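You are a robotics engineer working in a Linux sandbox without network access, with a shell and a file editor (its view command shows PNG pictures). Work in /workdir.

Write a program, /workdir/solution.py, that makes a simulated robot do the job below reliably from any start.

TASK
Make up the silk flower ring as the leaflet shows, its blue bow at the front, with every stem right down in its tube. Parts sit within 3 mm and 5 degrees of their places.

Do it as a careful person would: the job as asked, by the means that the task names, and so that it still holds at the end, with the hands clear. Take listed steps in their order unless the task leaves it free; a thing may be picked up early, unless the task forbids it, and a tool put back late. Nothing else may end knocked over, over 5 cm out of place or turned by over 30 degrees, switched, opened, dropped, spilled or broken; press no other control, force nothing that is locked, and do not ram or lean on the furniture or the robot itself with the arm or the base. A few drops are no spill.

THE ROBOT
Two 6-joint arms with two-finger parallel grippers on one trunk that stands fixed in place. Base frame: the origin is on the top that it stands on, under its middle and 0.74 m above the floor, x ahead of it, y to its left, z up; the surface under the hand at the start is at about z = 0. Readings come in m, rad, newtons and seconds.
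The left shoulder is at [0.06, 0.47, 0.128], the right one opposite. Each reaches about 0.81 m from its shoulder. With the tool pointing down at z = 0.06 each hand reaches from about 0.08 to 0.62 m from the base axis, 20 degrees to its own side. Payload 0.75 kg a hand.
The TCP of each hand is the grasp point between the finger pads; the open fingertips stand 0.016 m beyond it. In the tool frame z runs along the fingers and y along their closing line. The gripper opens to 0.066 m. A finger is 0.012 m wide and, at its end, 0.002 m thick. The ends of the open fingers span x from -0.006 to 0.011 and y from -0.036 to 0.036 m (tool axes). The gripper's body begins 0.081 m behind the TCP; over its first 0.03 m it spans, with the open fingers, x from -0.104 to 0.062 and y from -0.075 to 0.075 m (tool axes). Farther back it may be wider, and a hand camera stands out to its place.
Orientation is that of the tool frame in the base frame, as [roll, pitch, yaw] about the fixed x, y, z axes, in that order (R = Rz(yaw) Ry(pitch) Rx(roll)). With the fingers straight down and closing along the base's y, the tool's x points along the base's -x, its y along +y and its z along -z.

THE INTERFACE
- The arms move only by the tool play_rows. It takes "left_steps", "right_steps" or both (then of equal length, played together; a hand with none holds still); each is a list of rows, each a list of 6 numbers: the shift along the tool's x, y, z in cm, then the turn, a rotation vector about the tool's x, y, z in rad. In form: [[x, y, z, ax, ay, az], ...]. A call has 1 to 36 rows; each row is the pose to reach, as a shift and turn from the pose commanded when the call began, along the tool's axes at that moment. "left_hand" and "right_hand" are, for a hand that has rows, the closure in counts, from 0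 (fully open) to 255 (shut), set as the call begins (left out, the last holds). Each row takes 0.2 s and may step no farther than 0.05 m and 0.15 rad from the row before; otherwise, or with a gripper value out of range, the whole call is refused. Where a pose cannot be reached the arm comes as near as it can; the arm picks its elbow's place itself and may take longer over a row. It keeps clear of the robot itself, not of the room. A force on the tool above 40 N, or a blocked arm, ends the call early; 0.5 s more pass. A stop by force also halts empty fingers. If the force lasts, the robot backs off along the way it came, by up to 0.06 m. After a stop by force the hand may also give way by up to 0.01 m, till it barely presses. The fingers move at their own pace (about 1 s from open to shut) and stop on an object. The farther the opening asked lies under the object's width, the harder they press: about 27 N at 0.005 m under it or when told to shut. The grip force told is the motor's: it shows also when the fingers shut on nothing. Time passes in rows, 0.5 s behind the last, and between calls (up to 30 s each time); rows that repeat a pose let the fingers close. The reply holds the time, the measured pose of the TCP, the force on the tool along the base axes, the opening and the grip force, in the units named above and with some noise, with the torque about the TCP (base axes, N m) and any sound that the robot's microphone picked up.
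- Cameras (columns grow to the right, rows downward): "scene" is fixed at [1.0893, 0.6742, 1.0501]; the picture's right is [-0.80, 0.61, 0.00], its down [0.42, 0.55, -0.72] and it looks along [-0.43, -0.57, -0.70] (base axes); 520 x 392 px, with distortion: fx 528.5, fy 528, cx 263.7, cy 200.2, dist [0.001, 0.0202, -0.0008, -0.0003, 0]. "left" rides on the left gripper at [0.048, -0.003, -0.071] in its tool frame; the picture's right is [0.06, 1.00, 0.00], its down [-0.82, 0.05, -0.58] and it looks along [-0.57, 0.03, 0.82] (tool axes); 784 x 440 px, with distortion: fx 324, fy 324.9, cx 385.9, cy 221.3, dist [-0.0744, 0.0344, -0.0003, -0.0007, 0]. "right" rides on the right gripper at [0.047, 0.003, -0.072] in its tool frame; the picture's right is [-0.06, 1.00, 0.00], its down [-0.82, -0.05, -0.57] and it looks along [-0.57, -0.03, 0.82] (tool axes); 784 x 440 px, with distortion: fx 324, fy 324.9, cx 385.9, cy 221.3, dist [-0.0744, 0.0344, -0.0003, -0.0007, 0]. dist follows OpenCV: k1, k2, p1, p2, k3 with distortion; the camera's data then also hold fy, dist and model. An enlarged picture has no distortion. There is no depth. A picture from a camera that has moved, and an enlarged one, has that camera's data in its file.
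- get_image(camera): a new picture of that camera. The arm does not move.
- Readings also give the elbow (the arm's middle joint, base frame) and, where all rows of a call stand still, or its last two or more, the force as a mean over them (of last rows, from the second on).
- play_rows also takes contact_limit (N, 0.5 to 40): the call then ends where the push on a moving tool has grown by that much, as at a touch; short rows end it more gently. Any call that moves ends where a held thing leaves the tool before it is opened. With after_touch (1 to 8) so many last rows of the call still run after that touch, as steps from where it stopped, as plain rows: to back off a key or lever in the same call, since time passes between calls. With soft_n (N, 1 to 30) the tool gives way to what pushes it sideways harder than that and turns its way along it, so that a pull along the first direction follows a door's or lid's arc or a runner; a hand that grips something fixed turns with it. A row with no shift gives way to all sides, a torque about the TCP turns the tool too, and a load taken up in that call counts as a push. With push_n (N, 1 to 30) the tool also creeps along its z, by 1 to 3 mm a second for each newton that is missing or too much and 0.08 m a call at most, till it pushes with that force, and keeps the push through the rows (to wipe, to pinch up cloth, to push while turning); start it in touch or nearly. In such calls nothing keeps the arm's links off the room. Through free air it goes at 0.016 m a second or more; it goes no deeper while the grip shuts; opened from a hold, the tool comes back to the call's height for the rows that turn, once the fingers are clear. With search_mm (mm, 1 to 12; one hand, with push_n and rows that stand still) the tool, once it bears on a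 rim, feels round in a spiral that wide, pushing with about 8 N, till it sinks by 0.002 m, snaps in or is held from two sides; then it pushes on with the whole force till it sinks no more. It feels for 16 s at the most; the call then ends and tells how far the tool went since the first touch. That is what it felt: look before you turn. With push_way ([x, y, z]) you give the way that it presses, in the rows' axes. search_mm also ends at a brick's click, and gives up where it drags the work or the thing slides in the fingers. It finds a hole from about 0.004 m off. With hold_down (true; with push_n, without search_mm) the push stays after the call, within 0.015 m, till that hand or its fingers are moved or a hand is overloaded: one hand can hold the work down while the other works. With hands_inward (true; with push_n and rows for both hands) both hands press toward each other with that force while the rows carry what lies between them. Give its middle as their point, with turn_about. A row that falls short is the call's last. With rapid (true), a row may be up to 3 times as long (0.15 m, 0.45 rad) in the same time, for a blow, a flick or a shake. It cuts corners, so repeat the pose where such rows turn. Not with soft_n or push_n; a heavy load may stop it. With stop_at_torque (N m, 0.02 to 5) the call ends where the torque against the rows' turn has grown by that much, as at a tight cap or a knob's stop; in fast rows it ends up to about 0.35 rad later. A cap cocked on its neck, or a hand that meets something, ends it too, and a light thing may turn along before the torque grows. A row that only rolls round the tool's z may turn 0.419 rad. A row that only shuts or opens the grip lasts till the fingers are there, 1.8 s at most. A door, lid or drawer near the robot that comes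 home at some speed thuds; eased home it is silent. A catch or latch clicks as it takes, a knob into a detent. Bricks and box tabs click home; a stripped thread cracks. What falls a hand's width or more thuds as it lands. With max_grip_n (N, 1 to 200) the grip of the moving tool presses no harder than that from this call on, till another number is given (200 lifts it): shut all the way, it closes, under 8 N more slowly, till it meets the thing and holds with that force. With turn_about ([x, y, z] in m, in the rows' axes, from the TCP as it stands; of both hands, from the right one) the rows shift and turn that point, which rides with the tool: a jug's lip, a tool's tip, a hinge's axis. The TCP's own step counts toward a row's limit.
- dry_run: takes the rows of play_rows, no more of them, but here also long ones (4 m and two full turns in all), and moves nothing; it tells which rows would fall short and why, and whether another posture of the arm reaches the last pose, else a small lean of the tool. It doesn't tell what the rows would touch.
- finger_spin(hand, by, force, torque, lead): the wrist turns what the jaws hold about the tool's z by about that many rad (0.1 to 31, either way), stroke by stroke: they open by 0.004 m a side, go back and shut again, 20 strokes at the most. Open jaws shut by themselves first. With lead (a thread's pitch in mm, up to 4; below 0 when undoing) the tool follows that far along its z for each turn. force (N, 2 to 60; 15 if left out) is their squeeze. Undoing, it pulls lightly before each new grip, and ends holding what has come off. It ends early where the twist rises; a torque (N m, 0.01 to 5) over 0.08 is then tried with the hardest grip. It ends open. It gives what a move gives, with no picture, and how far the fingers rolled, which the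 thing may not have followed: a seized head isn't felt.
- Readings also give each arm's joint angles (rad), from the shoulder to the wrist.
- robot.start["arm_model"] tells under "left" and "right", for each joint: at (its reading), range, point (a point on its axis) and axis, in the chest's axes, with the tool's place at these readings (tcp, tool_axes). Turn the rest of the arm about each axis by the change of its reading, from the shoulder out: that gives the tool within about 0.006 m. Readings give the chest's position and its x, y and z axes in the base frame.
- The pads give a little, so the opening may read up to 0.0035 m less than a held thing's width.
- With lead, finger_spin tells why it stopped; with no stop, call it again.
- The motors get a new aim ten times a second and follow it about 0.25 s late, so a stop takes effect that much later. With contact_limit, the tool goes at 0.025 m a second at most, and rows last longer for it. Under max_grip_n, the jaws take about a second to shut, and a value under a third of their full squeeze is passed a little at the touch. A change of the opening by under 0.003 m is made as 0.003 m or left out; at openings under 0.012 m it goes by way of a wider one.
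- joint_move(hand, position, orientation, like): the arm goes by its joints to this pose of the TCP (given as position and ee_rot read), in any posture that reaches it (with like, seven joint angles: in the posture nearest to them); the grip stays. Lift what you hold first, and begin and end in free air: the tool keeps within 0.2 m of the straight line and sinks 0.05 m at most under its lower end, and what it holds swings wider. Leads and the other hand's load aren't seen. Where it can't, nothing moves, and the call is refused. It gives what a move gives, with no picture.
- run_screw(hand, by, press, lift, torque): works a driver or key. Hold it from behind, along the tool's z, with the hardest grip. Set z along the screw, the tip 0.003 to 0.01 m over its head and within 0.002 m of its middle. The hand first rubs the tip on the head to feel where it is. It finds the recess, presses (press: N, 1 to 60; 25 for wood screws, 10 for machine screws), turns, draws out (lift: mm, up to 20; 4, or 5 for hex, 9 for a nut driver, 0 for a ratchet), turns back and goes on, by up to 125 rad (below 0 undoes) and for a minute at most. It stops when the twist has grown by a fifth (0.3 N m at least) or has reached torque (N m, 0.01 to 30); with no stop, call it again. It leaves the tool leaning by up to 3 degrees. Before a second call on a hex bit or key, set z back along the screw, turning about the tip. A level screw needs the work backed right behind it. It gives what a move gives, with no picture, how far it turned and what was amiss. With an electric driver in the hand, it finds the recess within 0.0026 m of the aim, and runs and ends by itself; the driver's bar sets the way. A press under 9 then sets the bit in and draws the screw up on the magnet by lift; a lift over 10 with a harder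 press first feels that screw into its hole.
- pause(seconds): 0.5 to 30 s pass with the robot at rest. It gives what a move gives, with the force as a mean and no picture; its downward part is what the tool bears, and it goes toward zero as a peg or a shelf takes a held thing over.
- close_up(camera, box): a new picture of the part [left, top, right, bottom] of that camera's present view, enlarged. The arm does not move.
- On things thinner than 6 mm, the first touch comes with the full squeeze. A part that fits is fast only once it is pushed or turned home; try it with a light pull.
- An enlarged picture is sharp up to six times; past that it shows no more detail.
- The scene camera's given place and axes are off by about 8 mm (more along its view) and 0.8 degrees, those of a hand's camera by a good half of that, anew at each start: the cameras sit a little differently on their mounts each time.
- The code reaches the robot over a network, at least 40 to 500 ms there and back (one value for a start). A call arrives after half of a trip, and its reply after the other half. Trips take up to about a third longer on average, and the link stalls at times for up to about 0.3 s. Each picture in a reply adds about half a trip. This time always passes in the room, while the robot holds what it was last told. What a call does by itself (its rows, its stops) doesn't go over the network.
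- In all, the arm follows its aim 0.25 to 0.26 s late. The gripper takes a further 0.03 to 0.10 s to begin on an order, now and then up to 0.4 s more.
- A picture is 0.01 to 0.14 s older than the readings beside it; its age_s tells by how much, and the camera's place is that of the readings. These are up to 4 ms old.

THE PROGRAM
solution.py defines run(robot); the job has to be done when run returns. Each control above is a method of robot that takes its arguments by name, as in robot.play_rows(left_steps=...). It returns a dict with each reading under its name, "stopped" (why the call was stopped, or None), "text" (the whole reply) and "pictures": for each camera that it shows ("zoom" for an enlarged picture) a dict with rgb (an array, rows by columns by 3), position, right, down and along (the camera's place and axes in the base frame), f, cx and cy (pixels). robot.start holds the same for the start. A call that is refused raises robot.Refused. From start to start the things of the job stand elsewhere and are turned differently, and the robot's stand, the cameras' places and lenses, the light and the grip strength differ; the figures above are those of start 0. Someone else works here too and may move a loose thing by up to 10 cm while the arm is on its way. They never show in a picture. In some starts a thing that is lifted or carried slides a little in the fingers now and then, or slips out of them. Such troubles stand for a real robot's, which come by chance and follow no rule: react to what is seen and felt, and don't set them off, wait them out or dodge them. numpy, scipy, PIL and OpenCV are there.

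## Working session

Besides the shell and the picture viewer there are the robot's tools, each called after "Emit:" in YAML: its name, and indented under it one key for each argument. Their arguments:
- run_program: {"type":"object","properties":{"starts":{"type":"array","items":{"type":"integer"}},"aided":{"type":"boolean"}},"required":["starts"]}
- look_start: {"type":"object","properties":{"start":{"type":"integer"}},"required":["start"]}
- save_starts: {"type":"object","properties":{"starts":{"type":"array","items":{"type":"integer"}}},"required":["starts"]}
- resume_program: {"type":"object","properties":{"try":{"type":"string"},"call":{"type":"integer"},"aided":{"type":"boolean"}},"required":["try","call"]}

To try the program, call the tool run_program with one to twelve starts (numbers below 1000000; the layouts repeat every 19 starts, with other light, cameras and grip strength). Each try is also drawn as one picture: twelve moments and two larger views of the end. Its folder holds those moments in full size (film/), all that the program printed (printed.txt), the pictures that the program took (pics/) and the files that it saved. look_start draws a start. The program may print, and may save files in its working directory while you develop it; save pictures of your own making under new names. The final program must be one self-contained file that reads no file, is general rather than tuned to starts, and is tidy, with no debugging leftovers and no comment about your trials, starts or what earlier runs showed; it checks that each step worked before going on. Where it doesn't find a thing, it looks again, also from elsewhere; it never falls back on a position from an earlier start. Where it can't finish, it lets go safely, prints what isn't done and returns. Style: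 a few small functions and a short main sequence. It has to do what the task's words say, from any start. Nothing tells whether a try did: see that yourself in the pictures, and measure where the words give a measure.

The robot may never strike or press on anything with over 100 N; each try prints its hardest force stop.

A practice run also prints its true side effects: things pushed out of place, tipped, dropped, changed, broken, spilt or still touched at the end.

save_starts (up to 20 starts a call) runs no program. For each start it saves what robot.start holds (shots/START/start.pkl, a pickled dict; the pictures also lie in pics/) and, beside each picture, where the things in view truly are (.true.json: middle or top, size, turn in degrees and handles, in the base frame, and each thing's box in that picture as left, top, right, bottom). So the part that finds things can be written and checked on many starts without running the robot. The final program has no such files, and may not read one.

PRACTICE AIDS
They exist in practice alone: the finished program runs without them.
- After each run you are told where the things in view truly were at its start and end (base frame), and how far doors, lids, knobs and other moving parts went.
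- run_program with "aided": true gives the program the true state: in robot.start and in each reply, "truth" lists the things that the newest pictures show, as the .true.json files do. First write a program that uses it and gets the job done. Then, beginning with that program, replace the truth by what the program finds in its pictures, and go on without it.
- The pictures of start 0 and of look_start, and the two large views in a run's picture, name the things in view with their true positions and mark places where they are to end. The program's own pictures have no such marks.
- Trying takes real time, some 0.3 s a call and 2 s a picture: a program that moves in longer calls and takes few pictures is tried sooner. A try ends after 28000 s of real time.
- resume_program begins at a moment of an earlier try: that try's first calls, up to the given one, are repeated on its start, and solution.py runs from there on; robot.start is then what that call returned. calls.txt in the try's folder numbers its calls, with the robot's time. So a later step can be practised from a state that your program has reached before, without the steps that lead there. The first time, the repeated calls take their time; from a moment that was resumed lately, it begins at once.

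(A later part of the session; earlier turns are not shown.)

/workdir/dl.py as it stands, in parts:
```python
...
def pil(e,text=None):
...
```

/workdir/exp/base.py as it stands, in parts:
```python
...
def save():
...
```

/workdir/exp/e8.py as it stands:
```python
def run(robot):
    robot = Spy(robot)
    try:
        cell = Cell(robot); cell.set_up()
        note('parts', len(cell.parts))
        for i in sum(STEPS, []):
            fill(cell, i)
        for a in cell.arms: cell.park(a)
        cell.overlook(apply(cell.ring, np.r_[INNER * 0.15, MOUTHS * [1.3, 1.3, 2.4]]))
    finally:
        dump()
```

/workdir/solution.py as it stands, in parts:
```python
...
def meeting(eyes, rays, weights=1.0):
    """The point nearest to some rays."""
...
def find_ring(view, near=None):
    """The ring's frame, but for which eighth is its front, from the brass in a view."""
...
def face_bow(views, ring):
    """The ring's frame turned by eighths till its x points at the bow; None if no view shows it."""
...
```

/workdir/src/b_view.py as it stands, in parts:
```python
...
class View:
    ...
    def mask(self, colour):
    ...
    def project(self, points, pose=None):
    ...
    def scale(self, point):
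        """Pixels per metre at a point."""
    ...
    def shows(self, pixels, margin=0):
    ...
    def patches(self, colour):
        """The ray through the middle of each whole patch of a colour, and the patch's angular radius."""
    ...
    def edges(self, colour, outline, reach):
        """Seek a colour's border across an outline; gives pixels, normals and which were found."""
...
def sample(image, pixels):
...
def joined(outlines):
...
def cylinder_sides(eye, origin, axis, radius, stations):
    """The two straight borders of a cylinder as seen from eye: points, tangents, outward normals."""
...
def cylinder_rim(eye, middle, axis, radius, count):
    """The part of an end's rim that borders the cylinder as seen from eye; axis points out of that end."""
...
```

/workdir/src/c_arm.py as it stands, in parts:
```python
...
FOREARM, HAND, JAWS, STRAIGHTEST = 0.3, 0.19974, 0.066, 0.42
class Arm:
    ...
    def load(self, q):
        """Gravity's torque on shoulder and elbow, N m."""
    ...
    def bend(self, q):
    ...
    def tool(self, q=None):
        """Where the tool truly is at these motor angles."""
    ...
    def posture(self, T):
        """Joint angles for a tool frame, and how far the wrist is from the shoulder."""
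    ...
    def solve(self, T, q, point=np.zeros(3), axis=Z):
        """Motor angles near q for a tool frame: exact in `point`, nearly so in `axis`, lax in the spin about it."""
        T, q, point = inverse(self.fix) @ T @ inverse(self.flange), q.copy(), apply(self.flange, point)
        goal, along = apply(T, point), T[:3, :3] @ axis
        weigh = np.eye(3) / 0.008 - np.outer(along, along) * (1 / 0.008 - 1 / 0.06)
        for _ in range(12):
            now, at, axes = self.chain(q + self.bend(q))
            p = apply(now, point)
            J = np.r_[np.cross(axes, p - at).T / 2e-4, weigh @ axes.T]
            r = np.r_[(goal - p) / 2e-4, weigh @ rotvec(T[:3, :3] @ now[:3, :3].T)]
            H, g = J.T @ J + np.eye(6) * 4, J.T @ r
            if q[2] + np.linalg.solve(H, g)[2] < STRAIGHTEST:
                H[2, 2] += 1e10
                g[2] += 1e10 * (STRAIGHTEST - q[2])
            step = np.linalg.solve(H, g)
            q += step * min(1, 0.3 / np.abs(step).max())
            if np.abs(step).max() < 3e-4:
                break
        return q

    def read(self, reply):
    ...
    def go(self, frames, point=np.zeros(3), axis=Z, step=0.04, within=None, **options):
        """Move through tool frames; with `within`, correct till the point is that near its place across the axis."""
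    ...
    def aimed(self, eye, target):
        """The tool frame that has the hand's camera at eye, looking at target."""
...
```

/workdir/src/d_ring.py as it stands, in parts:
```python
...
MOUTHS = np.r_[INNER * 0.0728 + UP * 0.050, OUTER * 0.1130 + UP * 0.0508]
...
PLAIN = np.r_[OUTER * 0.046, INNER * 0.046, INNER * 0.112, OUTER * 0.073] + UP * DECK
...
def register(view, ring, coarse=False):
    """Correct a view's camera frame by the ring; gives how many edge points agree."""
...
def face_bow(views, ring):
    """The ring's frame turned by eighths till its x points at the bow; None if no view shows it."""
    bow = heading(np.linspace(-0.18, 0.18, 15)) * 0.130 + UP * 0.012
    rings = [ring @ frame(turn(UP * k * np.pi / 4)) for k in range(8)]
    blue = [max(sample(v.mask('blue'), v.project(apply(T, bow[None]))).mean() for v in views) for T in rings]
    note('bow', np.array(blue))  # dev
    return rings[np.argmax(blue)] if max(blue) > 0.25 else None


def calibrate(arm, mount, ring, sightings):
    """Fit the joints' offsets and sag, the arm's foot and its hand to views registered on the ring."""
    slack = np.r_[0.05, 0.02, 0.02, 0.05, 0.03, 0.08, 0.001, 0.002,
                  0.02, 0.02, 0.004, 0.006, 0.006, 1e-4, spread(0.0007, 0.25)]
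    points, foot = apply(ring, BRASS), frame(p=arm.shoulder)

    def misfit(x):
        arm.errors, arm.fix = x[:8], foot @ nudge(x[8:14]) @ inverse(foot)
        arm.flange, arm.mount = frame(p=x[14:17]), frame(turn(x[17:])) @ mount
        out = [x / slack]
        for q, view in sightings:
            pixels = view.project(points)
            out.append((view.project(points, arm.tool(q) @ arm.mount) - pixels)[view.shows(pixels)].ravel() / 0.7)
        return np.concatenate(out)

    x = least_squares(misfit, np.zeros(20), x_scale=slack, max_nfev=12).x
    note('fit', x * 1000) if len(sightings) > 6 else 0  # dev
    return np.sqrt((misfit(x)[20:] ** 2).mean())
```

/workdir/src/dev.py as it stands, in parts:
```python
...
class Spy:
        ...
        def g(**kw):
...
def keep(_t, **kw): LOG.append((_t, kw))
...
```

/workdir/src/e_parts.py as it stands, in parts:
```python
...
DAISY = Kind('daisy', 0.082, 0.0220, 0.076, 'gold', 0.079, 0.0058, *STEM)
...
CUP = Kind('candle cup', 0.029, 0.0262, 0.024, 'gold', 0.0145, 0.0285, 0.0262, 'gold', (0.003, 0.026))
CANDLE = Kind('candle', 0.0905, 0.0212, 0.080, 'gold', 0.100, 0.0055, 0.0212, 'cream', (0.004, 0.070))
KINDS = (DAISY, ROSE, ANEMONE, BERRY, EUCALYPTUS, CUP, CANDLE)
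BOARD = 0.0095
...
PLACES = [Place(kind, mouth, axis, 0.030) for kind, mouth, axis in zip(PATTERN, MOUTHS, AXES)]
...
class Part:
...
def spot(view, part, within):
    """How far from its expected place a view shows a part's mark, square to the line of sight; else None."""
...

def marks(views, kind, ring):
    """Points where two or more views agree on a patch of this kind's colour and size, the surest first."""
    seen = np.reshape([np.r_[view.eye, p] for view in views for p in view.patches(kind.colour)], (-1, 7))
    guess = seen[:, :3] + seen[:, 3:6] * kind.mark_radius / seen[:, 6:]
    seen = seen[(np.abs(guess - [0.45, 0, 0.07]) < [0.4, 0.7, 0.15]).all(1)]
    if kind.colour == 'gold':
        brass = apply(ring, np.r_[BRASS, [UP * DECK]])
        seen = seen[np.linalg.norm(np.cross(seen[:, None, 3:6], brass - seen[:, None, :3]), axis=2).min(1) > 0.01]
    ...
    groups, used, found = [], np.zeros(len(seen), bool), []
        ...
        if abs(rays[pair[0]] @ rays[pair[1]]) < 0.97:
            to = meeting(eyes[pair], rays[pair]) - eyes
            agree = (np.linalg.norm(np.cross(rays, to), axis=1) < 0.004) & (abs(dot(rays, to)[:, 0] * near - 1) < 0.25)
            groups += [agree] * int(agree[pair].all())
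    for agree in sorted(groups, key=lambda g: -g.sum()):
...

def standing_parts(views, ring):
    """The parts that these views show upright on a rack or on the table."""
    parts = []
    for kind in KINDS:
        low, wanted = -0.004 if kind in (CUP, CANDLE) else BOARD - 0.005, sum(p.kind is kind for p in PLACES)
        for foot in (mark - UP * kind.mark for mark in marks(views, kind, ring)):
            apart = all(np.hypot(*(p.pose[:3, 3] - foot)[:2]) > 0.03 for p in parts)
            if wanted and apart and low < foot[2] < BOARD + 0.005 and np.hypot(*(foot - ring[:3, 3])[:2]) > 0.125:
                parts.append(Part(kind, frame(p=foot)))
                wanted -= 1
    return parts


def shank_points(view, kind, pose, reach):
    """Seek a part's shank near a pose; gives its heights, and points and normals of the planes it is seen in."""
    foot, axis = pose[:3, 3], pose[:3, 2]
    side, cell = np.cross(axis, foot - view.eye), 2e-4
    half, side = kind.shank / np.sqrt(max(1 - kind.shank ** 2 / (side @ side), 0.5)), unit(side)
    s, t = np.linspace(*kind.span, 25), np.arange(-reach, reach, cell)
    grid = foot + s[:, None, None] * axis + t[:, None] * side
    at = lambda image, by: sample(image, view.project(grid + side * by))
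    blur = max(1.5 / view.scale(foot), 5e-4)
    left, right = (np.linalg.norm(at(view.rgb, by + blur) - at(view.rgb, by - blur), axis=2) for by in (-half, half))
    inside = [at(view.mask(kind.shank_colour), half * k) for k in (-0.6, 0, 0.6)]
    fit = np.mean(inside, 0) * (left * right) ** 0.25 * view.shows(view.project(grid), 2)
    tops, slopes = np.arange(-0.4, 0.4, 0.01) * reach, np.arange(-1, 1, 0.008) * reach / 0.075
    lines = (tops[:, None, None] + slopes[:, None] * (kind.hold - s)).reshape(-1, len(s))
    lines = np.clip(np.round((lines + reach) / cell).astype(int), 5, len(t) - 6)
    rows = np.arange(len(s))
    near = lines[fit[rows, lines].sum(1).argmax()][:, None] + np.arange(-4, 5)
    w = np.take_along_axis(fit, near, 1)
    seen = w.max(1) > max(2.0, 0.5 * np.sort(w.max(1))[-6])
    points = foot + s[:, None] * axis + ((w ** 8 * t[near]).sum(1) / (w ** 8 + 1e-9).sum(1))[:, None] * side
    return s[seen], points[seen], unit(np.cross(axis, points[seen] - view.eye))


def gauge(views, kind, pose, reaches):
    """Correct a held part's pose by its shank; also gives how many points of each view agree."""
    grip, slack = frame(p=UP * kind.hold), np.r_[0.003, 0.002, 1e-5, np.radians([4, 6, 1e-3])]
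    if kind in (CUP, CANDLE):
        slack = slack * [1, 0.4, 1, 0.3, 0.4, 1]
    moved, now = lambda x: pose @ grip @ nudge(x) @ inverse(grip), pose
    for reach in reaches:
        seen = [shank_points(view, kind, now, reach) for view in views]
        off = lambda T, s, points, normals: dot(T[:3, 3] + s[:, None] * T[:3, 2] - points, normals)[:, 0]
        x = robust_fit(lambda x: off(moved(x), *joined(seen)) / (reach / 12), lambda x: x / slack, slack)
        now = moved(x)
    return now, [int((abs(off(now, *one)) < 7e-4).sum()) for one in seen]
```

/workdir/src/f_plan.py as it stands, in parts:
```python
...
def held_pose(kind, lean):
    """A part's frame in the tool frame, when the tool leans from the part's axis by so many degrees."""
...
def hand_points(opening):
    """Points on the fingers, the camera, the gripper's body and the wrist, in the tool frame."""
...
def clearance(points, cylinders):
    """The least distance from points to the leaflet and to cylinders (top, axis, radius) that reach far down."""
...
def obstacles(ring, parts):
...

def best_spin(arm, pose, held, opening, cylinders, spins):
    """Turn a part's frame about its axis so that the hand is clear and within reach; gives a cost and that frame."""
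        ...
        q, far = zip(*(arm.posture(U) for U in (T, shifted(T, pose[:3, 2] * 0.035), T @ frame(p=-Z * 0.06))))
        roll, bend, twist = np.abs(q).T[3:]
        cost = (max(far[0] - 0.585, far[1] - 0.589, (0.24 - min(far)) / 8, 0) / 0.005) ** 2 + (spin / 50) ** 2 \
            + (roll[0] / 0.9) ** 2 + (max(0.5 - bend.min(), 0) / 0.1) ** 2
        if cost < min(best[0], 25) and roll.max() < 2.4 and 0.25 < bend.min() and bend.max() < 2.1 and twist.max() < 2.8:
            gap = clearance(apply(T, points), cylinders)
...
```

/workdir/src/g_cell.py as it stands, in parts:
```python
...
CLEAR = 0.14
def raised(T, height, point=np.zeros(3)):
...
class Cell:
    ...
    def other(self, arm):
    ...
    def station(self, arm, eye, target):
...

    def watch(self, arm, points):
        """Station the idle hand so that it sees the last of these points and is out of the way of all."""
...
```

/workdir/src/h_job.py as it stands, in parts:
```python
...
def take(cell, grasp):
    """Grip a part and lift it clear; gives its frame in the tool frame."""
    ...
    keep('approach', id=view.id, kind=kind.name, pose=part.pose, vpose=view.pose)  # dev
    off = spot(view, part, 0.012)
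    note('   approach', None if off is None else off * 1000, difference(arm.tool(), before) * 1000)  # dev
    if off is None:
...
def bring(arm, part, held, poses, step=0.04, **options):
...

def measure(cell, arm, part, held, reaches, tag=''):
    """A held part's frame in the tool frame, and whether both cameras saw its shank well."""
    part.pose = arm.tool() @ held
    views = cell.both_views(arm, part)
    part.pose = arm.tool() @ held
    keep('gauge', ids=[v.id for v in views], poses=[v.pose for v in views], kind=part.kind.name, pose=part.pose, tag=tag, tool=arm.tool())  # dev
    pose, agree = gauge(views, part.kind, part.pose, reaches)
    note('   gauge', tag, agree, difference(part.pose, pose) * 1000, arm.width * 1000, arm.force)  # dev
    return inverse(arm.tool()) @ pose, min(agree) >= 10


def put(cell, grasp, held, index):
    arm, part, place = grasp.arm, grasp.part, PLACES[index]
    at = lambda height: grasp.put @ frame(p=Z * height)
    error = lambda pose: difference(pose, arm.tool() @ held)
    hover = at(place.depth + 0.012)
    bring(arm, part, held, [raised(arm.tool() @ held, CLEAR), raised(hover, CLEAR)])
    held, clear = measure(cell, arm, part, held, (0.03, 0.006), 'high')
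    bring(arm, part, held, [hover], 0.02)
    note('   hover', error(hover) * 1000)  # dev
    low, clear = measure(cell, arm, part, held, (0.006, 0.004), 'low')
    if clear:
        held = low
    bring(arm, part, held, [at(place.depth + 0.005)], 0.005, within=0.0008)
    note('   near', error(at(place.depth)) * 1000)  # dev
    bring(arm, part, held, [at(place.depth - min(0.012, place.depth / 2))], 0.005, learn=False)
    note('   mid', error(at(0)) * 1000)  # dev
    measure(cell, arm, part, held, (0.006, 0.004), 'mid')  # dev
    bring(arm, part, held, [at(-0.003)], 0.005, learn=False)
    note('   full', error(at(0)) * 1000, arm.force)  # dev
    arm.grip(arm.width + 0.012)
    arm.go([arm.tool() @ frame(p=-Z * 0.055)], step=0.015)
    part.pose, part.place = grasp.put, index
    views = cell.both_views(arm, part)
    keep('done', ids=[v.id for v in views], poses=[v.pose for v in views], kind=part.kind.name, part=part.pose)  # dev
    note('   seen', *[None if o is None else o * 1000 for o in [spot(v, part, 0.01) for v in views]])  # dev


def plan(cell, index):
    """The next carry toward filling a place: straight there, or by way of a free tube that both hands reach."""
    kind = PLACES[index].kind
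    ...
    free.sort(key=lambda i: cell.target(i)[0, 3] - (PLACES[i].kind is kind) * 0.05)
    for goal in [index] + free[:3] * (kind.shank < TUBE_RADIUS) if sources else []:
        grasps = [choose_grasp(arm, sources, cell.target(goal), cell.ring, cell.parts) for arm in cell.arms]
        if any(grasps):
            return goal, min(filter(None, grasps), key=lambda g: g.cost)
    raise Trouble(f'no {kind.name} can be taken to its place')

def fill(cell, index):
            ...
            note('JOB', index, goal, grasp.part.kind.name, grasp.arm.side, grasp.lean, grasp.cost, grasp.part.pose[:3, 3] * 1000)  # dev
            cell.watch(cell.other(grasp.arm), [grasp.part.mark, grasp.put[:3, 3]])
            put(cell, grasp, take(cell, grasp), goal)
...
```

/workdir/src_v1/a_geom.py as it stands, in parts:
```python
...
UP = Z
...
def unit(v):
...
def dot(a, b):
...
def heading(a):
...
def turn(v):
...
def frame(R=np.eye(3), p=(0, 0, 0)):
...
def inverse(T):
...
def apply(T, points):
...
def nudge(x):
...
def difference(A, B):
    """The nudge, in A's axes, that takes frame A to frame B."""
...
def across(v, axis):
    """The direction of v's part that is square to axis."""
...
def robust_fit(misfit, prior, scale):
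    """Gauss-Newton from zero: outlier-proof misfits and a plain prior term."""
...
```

View /workdir/v/m.png

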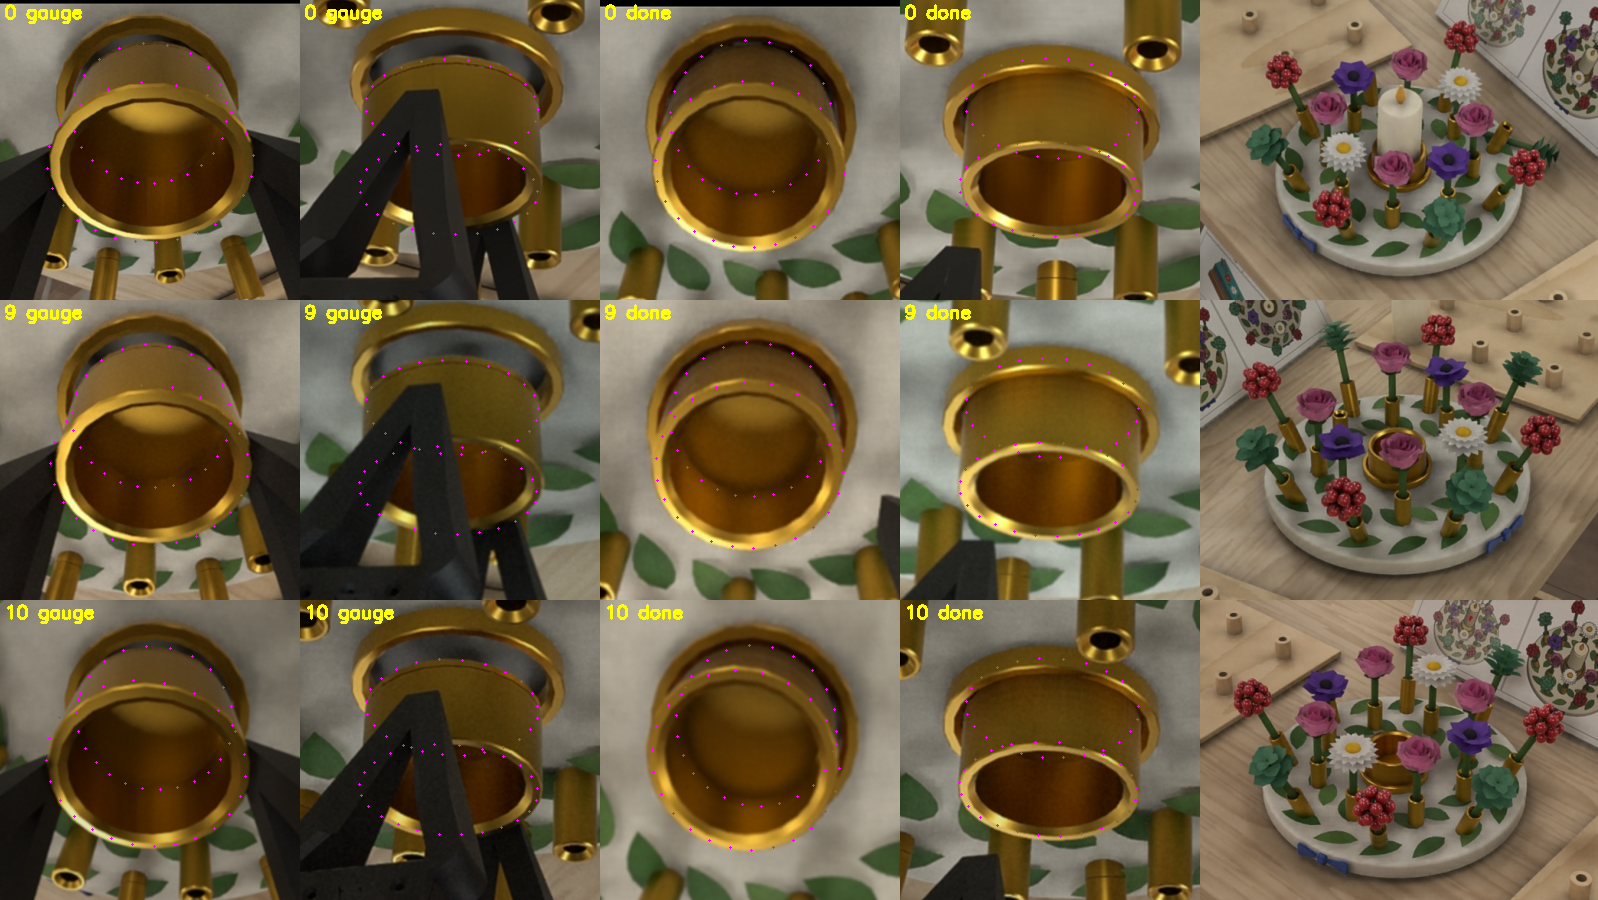

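```bash
cd /workdir && python - <<'E'
p='src/c_arm.py'; s=open(p).read()
s=s.replace("q += step * min(1, 0.3 / np.abs(step).max())","q += step / max(1, np.abs(step).max() / 0.3)")
open(p,'w').write(s)

p='src/d_ring.py'; s=open(p).read()
a=s.index('    bow = heading('); b=s.index('def calibrate(')
s=s[:a]+'''    bow = np.array([heading(np.linspace(-0.18, 0.18, 15)) * r + UP * 0.012 for r in np.arange(0.124, 0.14, 0.002)])
    rings = [ring @ frame(turn(UP * k * np.pi / 4)) for k in range(8)]
    blue = [max(sample(v.mask('blue'), v.project(apply(T, bow))).max(0).mean() for v in views) for T in rings]
    note('bow', np.array(blue))  # dev
    return rings[np.argmax(blue)] if max(blue) > 0.2 else None


'''+s[b:]
open(p,'w').write(s)

p='src/e_parts.py'; s=open(p).read()
a=s.index('def standing_parts('); b=s.index('def shank_points(')
s=s[:a]+'''def standing_parts(views, ring):
    """The parts that these views show upright on a rack or on the table."""
    parts = []
    for kind in KINDS:
        low = -0.004 if kind in (CUP, CANDLE) else BOARD - 0.005
        for foot in (mark - UP * kind.mark for mark in marks(views, kind, ring)):
            apart = all(np.hypot(*(p.pose[:3, 3] - foot)[:2]) > 0.03 for p in parts)
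            if apart and low < foot[2] < BOARD + 0.005 and np.hypot(*(foot - ring[:3, 3])[:2]) > 0.125:
                agree = gauge(views, kind, frame(p=foot), (0.005,))[1]
                note('   standing', kind.name, foot * 1000, agree)  # dev
                if sorted(agree)[-2] >= 5:
                    parts.append(Part(kind, frame(p=foot)))
    return parts


'''+s[b:]
a=s.index('def shank_points(')
s=s[:a]+'''def shank_points(view, kind, pose, reach):
    """Seek a part's shank near a pose; gives points of its axis, and the normals of the planes they are seen in."""
    foot, axis = pose[:3, 3], pose[:3, 2]
    side, cell = np.cross(axis, foot - view.eye), 2e-4
    half, side = kind.shank / np.sqrt(max(1 - kind.shank ** 2 / (side @ side), 0.5)), unit(side)
    s, t = np.linspace(*kind.span, 25), np.arange(-reach, reach, cell)
    grid = foot + s[:, None, None] * axis + t[:, None] * side
    at = lambda image, by: sample(image, view.project(grid + side * by))
    blur = max(1.5 / view.scale(foot), 5e-4)
    left, right = (np.linalg.norm(at(view.rgb, by + blur) - at(view.rgb, by - blur), axis=2) for by in (-half, half))
    inside = [at(view.mask(kind.shank_colour), half * k) for k in (-0.6, 0, 0.6)]
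    fit = np.mean(inside, 0) * (left * right) ** 0.25 * view.shows(view.project(grid), 2)
    tops, slopes = np.arange(-0.4, 0.4, 0.01) * reach, np.arange(-1, 1, 0.008) * reach / 0.075
    lines = (tops[:, None, None] + slopes[:, None] * (kind.hold - s)).reshape(-1, len(s))
    lines = np.clip(np.round((lines + reach) / cell).astype(int), 5, len(t) - 6)
    near = lines[fit[np.arange(len(s)), lines].sum(1).argmax()][:, None] + np.arange(-4, 5)
    w = np.take_along_axis(fit, near, 1)
    seen = w.max(1) > max(2.0, 0.5 * np.sort(w.max(1))[-6])
    points = foot + s[:, None] * axis + ((w ** 8 * t[near]).sum(1) / (w ** 8 + 1e-9).sum(1))[:, None] * side
    return s[seen, None] * Z, unit(np.cross(axis, points[seen] - view.eye))


def rim_points(view, kind, pose, reach):
    """Likewise for the cup, by points of its border."""
    foot, axis = pose[:3, 3], pose[:3, 2]
    outline = joined([cylinder_sides(view.eye, foot, axis, kind.radius, np.linspace(*kind.span, 6)),
                      cylinder_rim(view.eye, foot + axis * (kind.length - 3e-4), axis, kind.radius - 3e-4, 16),
                      cylinder_rim(view.eye, foot + axis * 3e-4, -axis, kind.radius - 3e-4, 12)])
    pixels, _, seen = view.edges(kind.shank_colour, outline, min(reach / 2, 0.005) * view.scale(foot))
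    return apply(inverse(pose), outline[0])[seen], unit(np.cross(view.rays(pixels), outline[1]))[seen]


def gauge(views, kind, pose, reaches):
    """Correct a part's pose by its shank; also gives how many points of each view agree."""
    grip, slack = frame(p=UP * kind.hold), np.r_[0.003, 0.002, 1e-5, np.radians([4, 6, 1e-3])]
    if kind in (CUP, CANDLE):
        slack = np.r_[0.003, 0.001, 0.002 if kind is CUP else 1e-5, np.radians([1.2, 2.5, 1e-3])]
    moved, now = lambda x: pose @ grip @ nudge(x) @ inverse(grip), pose
    for reach in reaches:
        seen = [(view.eye, *(rim_points if kind is CUP else shank_points)(view, kind, now, reach)) for view in views]
        offs = lambda T: [dot(apply(T, points) - eye, normals)[:, 0] for eye, points, normals in seen]
        x = robust_fit(lambda x: np.concatenate(offs(moved(x))) / (reach / 12), lambda x: x / slack, slack)
        now = moved(x)
    return now, [int((abs(off) < 7e-4).sum()) for off in offs(now)]


def pinned(views, agree, pose):
    """Whether two views show a part's shank well, and from sides far enough apart."""
    sides = [across(view.eye - pose[:3, 3], pose[:3, 2]) for view, n in zip(views, agree) if n >= 9]
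    return any(np.linalg.norm(np.cross(a, b)) > 0.45 for a, b in combinations(sides, 2))
'''
open(p,'w').write(s)

p='src/g_cell.py'; s=open(p).read()
a=s.index('    def watch(self')
s=s[:a]+'''    def watch(self, grasp, rank=0):
        """Station the idle hand so that it sees the place past the other parts, and square to the working hand."""
        arm, foot, axis = self.other(grasp.arm), grasp.put[:3, 3], grasp.put[:3, 2]
        others = [p for p in self.parts if p is not grasp.part]
        shank = foot + np.linspace(0.03, 0.07, 9)[:, None] * axis
        blocks = np.array([np.r_[apply(p.pose, UP * s), r] for p in others for s, r in
                           ((p.kind.hold, p.kind.radius + 0.003), (0.055, 0.01), (0.04, 0.01))])
        nearest = max(foot, grasp.take[:3, 3], key=lambda p: p[1] * arm.sign) * [1, 1, 0]
        target, cylinders, stations = (foot + self.ring[:3, 3]) / 2 + UP * 0.08, obstacles(self.ring, others), []
        for a, far, z in product(np.radians(np.arange(60, 146, 8.5)), (0.32, 0.39), (0.21, 0.29, 0.37)):
            eye = nearest + heading(a * arm.sign) * far + UP * z
            T = arm.aimed(eye, target)
            q, far = arm.posture(T)
            if 0.22 < far < 0.57 and easy(q) and clearance(apply(T, hand_points(JAWS)), cylinders) > 0.025:
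                rays, to = unit(shank - eye)[:, None], blocks[:, :3] - eye
                hidden = (np.linalg.norm(np.cross(rays, to), axis=2) < blocks[:, 3]) & ((shank[4] - eye - to) @ rays[4, 0] > 0)
                square = min(abs(across(eye - foot, axis) @ grasp.put[:3, 1]), 0.85)
                worth = square * (1 - hidden.any(1).mean()) * np.linalg.norm(np.cross(rays[4, 0], axis))
                stations.append((worth - 0.3 * np.linalg.norm(eye - foot), eye, square, hidden.any(1).mean()))
        stations.sort(key=lambda s: -s[0])
        note('   watch', len(stations), *stations[min(rank * 3, len(stations) - 1)])  # dev
        self.station(arm, stations[min(rank * 3, len(stations) - 1)][1], target)

    def sightings(self, arm, part):
        """Views of the ring and a part: the working hand's and the idle hand's, then also the scene camera's."""
        ends = apply(part.pose, np.array(list(product((-0.03, 0.03), (-0.03, 0.03), (-0.01, part.kind.length)))))
        points, views = np.r_[apply(self.ring, np.r_[MOUTHS * [1.1, 1.1, 1], PLAIN]), ends], []
        for look in (lambda _: arm.look(), self.other(arm).look, self.overlook):
            view = look(points)
            before = view.pose
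            n = register(view, self.ring)
            off = apply(before @ inverse(view.pose), part.pose[:3, 3]) - part.pose[:3, 3]
            note('      reg', n, off * 1000, difference(before, view.pose)[3:] * 1000)  # dev
            keep('reg', id=view.id, before=before, pose=view.pose, n=n)  # dev
            if n < 60:
                view.pose = before
            views.append(view)
            if len(views) > 1:
                yield views
'''
open(p,'w').write(s)

p='src/f_plan.py'; s=open(p).read()
s=s.replace('''def best_spin(''','''def easy(q):
    """Whether the wrist is well within its range, and bent enough to turn every way."""
    return abs(q[3]) < 2.4 and 0.25 < q[4] < 2.1 and abs(q[5]) < 2.8


def best_spin(''')
s=s.replace('''        roll, bend, twist = np.abs(q).T[3:]
''','')
s=s.replace("+ (roll[0] / 0.9) ** 2 + (max(0.5 - bend.min(), 0) / 0.1) ** 2","+ (q[0][3] / 0.9) ** 2 + (max(0.5 - np.min(q, 0)[4], 0) / 0.1) ** 2")
s=s.replace("if cost < min(best[0], 25) and roll.max() < 2.4 and 0.25 < bend.min() and bend.max() < 2.1 and twist.max() < 2.8:","if cost < min(best[0], 25) and all(map(easy, q)):")
open(p,'w').write(s)

p='src/h_job.py'; s=open(p).read()
s=s.replace('''    off = spot(view, part, 0.012)
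''','''    off = spot(view, part, 0.008)
    pose, agree = gauge([view], kind, grasp.take, (0.012, 0.005))
    note('   shank', agree, apply(pose, Z * kind.hold) * 1000 - apply(grasp.take, Z * kind.hold) * 1000)  # dev
    if agree[0] >= 8 and (off is None or kind in (CUP, CANDLE)):
        off = apply(pose, Z * kind.hold) - apply(grasp.take, Z * kind.hold)
''')
a=s.index('def measure('); b=s.index('def plan(')
s=s[:a]+'''def measure(cell, arm, part, held, reaches, tag=''):
    """A held part's frame in the tool frame, and whether the cameras pin it down."""
    part.pose = arm.tool() @ held
    for views in cell.sightings(arm, part):
        keep('gauge', ids=[v.id for v in views], poses=[v.pose for v in views], kind=part.kind.name, pose=arm.tool() @ held, tag=tag, tool=arm.tool())  # dev
        pose, agree = gauge(views, part.kind, arm.tool() @ held, reaches)
        note('   gauge', tag, agree, difference(arm.tool() @ held, pose) * 1000, arm.width * 1000, arm.force)  # dev
        if pinned(views, agree, pose):
            return inverse(arm.tool()) @ pose, True
    return held, False


def enter(cell, grasp, held, place, last):
    """One try at setting a held part's foot into its place; gives its frame in the tool frame and whether it is in."""
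    arm, part = grasp.arm, grasp.part
    at = lambda height: grasp.put @ frame(p=Z * height)
    error = lambda pose: difference(pose, arm.tool() @ held)
    bring(arm, part, held, [raised(arm.tool() @ held, CLEAR), raised(at(place.depth + 0.014), CLEAR)])
    held, sure = measure(cell, arm, part, held, (0.03, 0.006), 'high')
    if not sure:
        return held, False
    bring(arm, part, held, [at(place.depth + 0.04), at(place.depth + 0.014)], 0.02)
    note('   hover', error(at(place.depth + 0.014)) * 1000)  # dev
    held, sure = measure(cell, arm, part, held, (0.006, 0.004), 'low')
    if not sure and not last:
        return held, False
    bring(arm, part, held, [at(place.depth + 0.005)], 0.005, within=0.0008)
    note('   near', error(at(place.depth)) * 1000)  # dev
    bring(arm, part, held, [at(max(place.depth - 0.012, 0))], 0.005, learn=False)
    note('   mid', error(at(0)) * 1000)  # dev
    seen, sure = measure(cell, arm, part, held, (0.006, 0.004), 'mid')
    off = difference(grasp.put, arm.tool() @ seen)
    note('   in', off * 1000, sure)  # dev
    if (sure or last) and np.hypot(*off[:2]) < 0.003 and off[2] < place.depth - 0.003:
        return held, True
    bring(arm, part, held, [at(place.depth + 0.02)], 0.01)
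    return held, False


def put(cell, grasp, held, index):
    arm, part = grasp.arm, grasp.part
    for attempt in range(4):
        held, inside = enter(cell, grasp, held, PLACES[index], attempt >= 2)
        if inside:
            break
        note('RETRY')  # dev
        cell.watch(grasp, attempt + 1)
    else:
        note('FORCED')  # dev
    bring(arm, part, held, [grasp.put @ frame(p=-Z * 0.003)], 0.005, learn=False)
    note('   full', difference(grasp.put, arm.tool() @ held) * 1000, arm.force)  # dev
    arm.grip(arm.width + 0.012)
    arm.go([arm.tool() @ frame(p=-Z * 0.055)], step=0.015)
    part.pose, part.place = grasp.put, index
    views = next(cell.sightings(arm, part))
    keep('done', ids=[v.id for v in views], poses=[v.pose for v in views], kind=part.kind.name, part=part.pose)  # dev
    pose, agree = gauge(views, part.kind, part.pose, (0.008, 0.004))
    note('   seen', *[None if o is None else o * 1000 for o in [spot(v, part, 0.01) for v in views]], agree, difference(part.pose, pose) * 1000)  # dev


'''+s[b:]
s=s.replace("cell.watch(cell.other(grasp.arm), [grasp.part.mark, grasp.put[:3, 3]])","cell.watch(grasp)")
s=s.replace('''        if any(grasps):
            return goal, min(filter(None, grasps), key=lambda g: g.cost)
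''','''        options += [(g.cost + 12 * (goal != index), goal, g) for g in grasps if g]
        if options and min(options, key=lambda o: o[0])[0] < 12:
            break
    if options:
        return min(options, key=lambda o: o[0])[1:]
''').replace("    for goal in [index] + free","    options = []\n    for goal in [index] + free")
open(p,'w').write(s)
E
cat > t7.py <<'E'
from gv import *
import time
def note(*a): print(*a) if 0 else 0
for r in ('012_start0','012_start9','012_start10'):
    L=load(r)
    for e in L:
        if e[0] in('gauge','done') and e[1]['kind']=='candle cup':
            vs=[view(L[i],T) for i,T in zip(e[1]['ids'],e[1]['poses'])]; P=e[1].get('part',e[1].get('pose'))
            pose,ag=gauge(vs,CUP,P,(0.03,0.006) if e[1].get('tag')=='high' else (0.006,0.004))
            print(r,e[1].get('tag'),ag,difference(P,pose)*1000, difference(held_pose(CUP,10),inverse(e[1]['tool'])@pose)*1000 if 'tool' in e[1] else '')
    looks=[e[1] for e in L[:100] if e[0]=='look']; D=[e[1] for e in L if e[0]=='done' and e[1]['kind']=='candle cup'][0]['part']
    ring=frame(p=np.r_[D[:2,3],0]); vs=[view(L[e['id']],e['pose']) for e in looks[2:]]
    vs=[v for v,k in zip(vs,range(99)) if k not in(2,10)]
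    import dl
    out=[]; dl.standing_parts.__globals__['note']=lambda *a: out.append((a[1][:4],a[2].round(),sorted(a[3])[::-1][:4]))
    t=time.time(); print(len(standing_parts(vs,ring)),time.time()-t)
    for o in out:
        if o[2][1]<14 or o[0]=='cand': print('   ',*o)
E
python t7.py
```

```text
012_start0 high [22, 26] [-1.64  0.8  -1.53 -0.69 18.88  0.  ] [-1.26  0.8   0.31 -0.69 18.88  0.  ]
012_start0 low [10, 25] [-0.08  1.24 -0.83 14.73 45.7  -0.  ] [-0.71  0.73  1.02 -2.74  2.79 -0.08]
012_start0 mid [12, 8] [-0.11  0.5  -0.48  0.21  3.51 -0.  ] [-1.54  1.02  1.49 18.52 60.53 -0.08]
012_start0 None [14, 16] [ 0.48  0.36  1.33 -3.15 13.34  0.  ] 
18 2.5193474292755127
    dais [ 400. -267.    8.] [16, 10, 10, 9]
    rose [ 396. -345.    8.] [18, 13, 11, 4]
    anem [464. 307.  10.] [15, 8, 6, 0]
    berr [ 573. -427.   10.] [16, 11, 8, 6]
    euca [ 387. -421.   10.] [19, 11, 3, 1]
    euca [375. 307.  11.] [18, 13, 2, 0]
    cand [ 578. -273.    9.] [30, 22, 22, 20]
    cand [379. 154.  10.] [25, 23, 10, 9]
    cand [ 701. -291.    3.] [0, 0, 0, 0]
012_start9 high [20, 27] [ -1.81  -0.63  -1.19 -12.01   7.33  -0.  ] [ -2.52  -0.63   0.73 -12.01   7.33  -0.  ]
012_start9 low [21, 15] [-0.68  1.09 -0.23 -1.88 50.84  0.  ] [ -2.88   0.73   1.73  14.73 -16.25   0.36]
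012_start9 mid [19, 15] [ -2.03  -3.19   0.17 -56.94  77.13   0.  ] [-3.51 -0.23  2.18 -4.87 83.61  4.  ]
012_start9 None [21, 18] [ 0.18 -0.1   1.19 29.55 -9.82 -0.  ] 
17 2.6269848346710205
    dais [ 469. -356.    9.] [12, 5, 5, 1]
    dais [ 719. -320.    6.] [0, 0, 0, 0]
    rose [ 380. -366.    8.] [16, 9, 7, 4]
    rose [ 473. -431.    9.] [19, 10, 3, 0]
    anem [451. 325.   9.] [16, 4, 3, 2]
    berr [ 568. -418.   11.] [14, 13, 13, 12]
    euca [ 384. -441.   12.] [17, 13, 10, 0]
    cand [ 547. -264.   10.] [32, 26, 23, 22]
    cand [365. 171.   8.] [25, 23, 17, 9]
012_start10 high [13, 28] [-1.99  0.44 -0.1  -6.09  6.74 -0.  ] [ -0.95   0.44  -1.21  -6.09 -80.52  -0.27]
012_start10 low [17, 17] [-0.24  0.28  0.18 -1.64 51.49  0.  ] [ -1.16   0.69  -0.91  47.69 -63.25   3.33]
012_start10 mid [17, 5] [ -0.11   0.08   0.97 -21.19 -13.09  -0.  ] [  -0.32    2.06    0.11   91.7  -123.28    4.  ]
012_start10 None [25, 23] [  0.34  -0.19   1.47  24.08 -25.69   0.  ] 
19 3.3317644596099854
    rose [ 460. -447.    8.] [17, 12, 12, 7]
    rose [ 371. -375.    9.] [14, 7, 7, 5]
    anem [436. 306.   8.] [18, 12, 6, 0]
    euca [ 370. -452.    9.] [17, 8, 8, 4]
    euca [346. 302.   8.] [18, 13, 0, 0]
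    cand [ 546. -285.    9.] [32, 28, 26, 25]
    cand [357. 151.  10.] [25, 19, 19, 5]
    cand [351.  37.  -1.] [20, 12, 8, 5]
```

```bash
cd /workdir && cat > t8.py <<'E'
from gv import *
L=load('012_start9'); looks=[e[1] for e in L[:100] if e[0]=='look']; ims=[]
P=np.array([0.3715,-0.288,0.0885])
for e in looks[2:]:
    v=view(L[e['id']],e['pose']); u=v.project(P)
    if v.shows(u,2):
        to=P-v.eye; print(e['side'],e['id'],[(round(np.linalg.norm(np.cross(p[:3],to))*1000,1),round(p[3]*np.linalg.norm(to)/DAISY.mark_radius,2)) for p in v.patches('gold') if np.linalg.norm(np.cross(p[:3],to))<0.012])
        z=160/(v.scale(P)*0.1); M=np.array([[z,0,80-u[0]*z],[0,z,80-u[1]*z]]); ims.append(np.vstack([np.array(pil(cv2.warpAffine(v.rgb,M,(160,160)),e['id'])),np.repeat(cv2.warpAffine(v.mask('gold')*255,M,(160,160))[...,None],3,2).astype(np.uint8)]))
Image.fromarray(np.hstack(ims)).save('v/m.png')
E
python t8.py
```

```text
scene 18 [(np.float64(0.5), np.float64(0.86))]
left 23 []
left 28 [(np.float64(2.3), np.float64(0.41))]
left 33 []
left 38 []
left 43 [(np.float64(0.8), np.float64(0.46))]
left 48 []
left 53 []
right 88 []
right 93 []
right 98 [(np.float64(1.3), np.float64(1.09))]
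```

View /workdir/v/m.png

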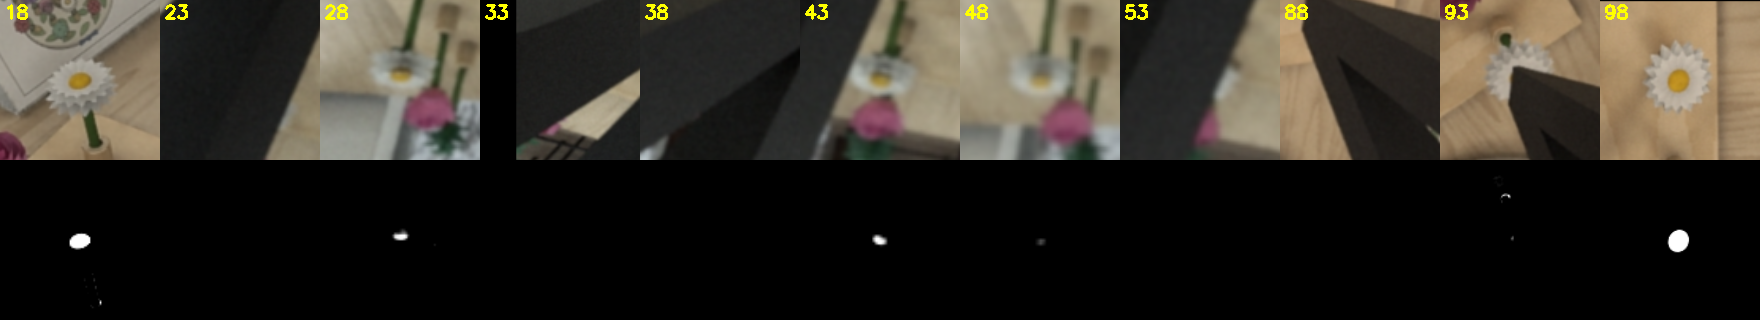

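```bash
cd /workdir && python - <<'E'
p='src/e_parts.py'; s=open(p).read()
s=s.replace('''def marks(views, kind, ring):
    """Points where two or more views agree on a patch of this kind's colour and size, the surest first."""''','''def marks(views, kind, ring, low, high):
    """Points between two heights where views agree on a patch of this kind's colour and size, the surest first."""''')
s=s.replace('''            to = meeting(eyes[pair], rays[pair]) - eyes
''','''            point = meeting(eyes[pair], rays[pair], near[pair])
            to = point - eyes
''').replace("groups += [agree] * int(agree[pair].all())","groups += [agree] * int(agree[pair].all() and low < point[2] < high)")
a=s.index('        low = -0.004'); b=s.index('    return parts')
s=s[:a]+'''        low, wanted = -0.005 if kind in (CUP, CANDLE) else BOARD - 0.005, sum(p.kind is kind for p in PLACES)
        for mark in marks(views, kind, ring, kind.mark + low, kind.mark + BOARD + 0.005):
            pose = frame(p=mark - UP * kind.mark)
            apart = all(np.hypot(*(p.mark - mark)[:2]) > 0.03 for p in parts) and np.hypot(*(mark - ring[:3, 3])[:2]) > 0.14
            if wanted and apart and max(gauge(views, kind, pose, (0.005,))[1]) >= 8:
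                parts.append(Part(kind, pose))
                wanted -= 1
'''+s[b:]
open(p,'w').write(s)
E
cat > t9.py <<'E'
from gv import *
for r in ('012_start0','012_start9','012_start10'):
    L=load(r); looks=[e[1] for e in L[:100] if e[0]=='look']; vs=[view(L[e['id']],e['pose']) for e in looks]
    ring=find_ring(vs[1]); ring=find_ring(vs[1],ring); print(ring[:2,3], face_bow([vs[1]],ring) is not None)
    vs=[v for v,k in zip(vs[2:],range(99)) if k not in(2,10)]
    P=standing_parts(vs,ring); print(len(P),[(p.kind.name[:4],(p.pose[:3,3]*1000).round()) for p in P if p.kind in (DAISY,CUP,CANDLE)])
L=load('012_start5'); e=[e[1] for e in L if e[0]=='look'][1]; v=view(L[e['id']],e['pose']); ring=find_ring(v); ring=find_ring(v,ring); register(v,ring,True)
import dl; dl.face_bow.__globals__['note']=print; face_bow([v],ring)
E
python t9.py; cat src/[a-z]_*.py src/dev.py exp/e8.py > solution.py
```

```text
[ 0.48 -0.07] True
18 [('dais', array([ 400., -267.,    8.])), ('dais', array([ 485., -350.,    9.])), ('cand', array([ 578., -273.,    9.])), ('cand', array([379., 154.,  10.]))]
[ 0.49 -0.05] True
18 [('dais', array([ 469., -356.,    9.])), ('dais', array([ 372., -289.,   10.])), ('cand', array([ 547., -264.,   10.])), ('cand', array([365., 171.,   8.]))]
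[ 0.44 -0.06] True
18 [('dais', array([ 461., -372.,    9.])), ('dais', array([ 368., -298.,    9.])), ('cand', array([ 546., -285.,    9.])), ('cand', array([357., 151.,  10.]))]
bow [0.96 0.   0.   0.   0.   0.   0.   0.  ]
```

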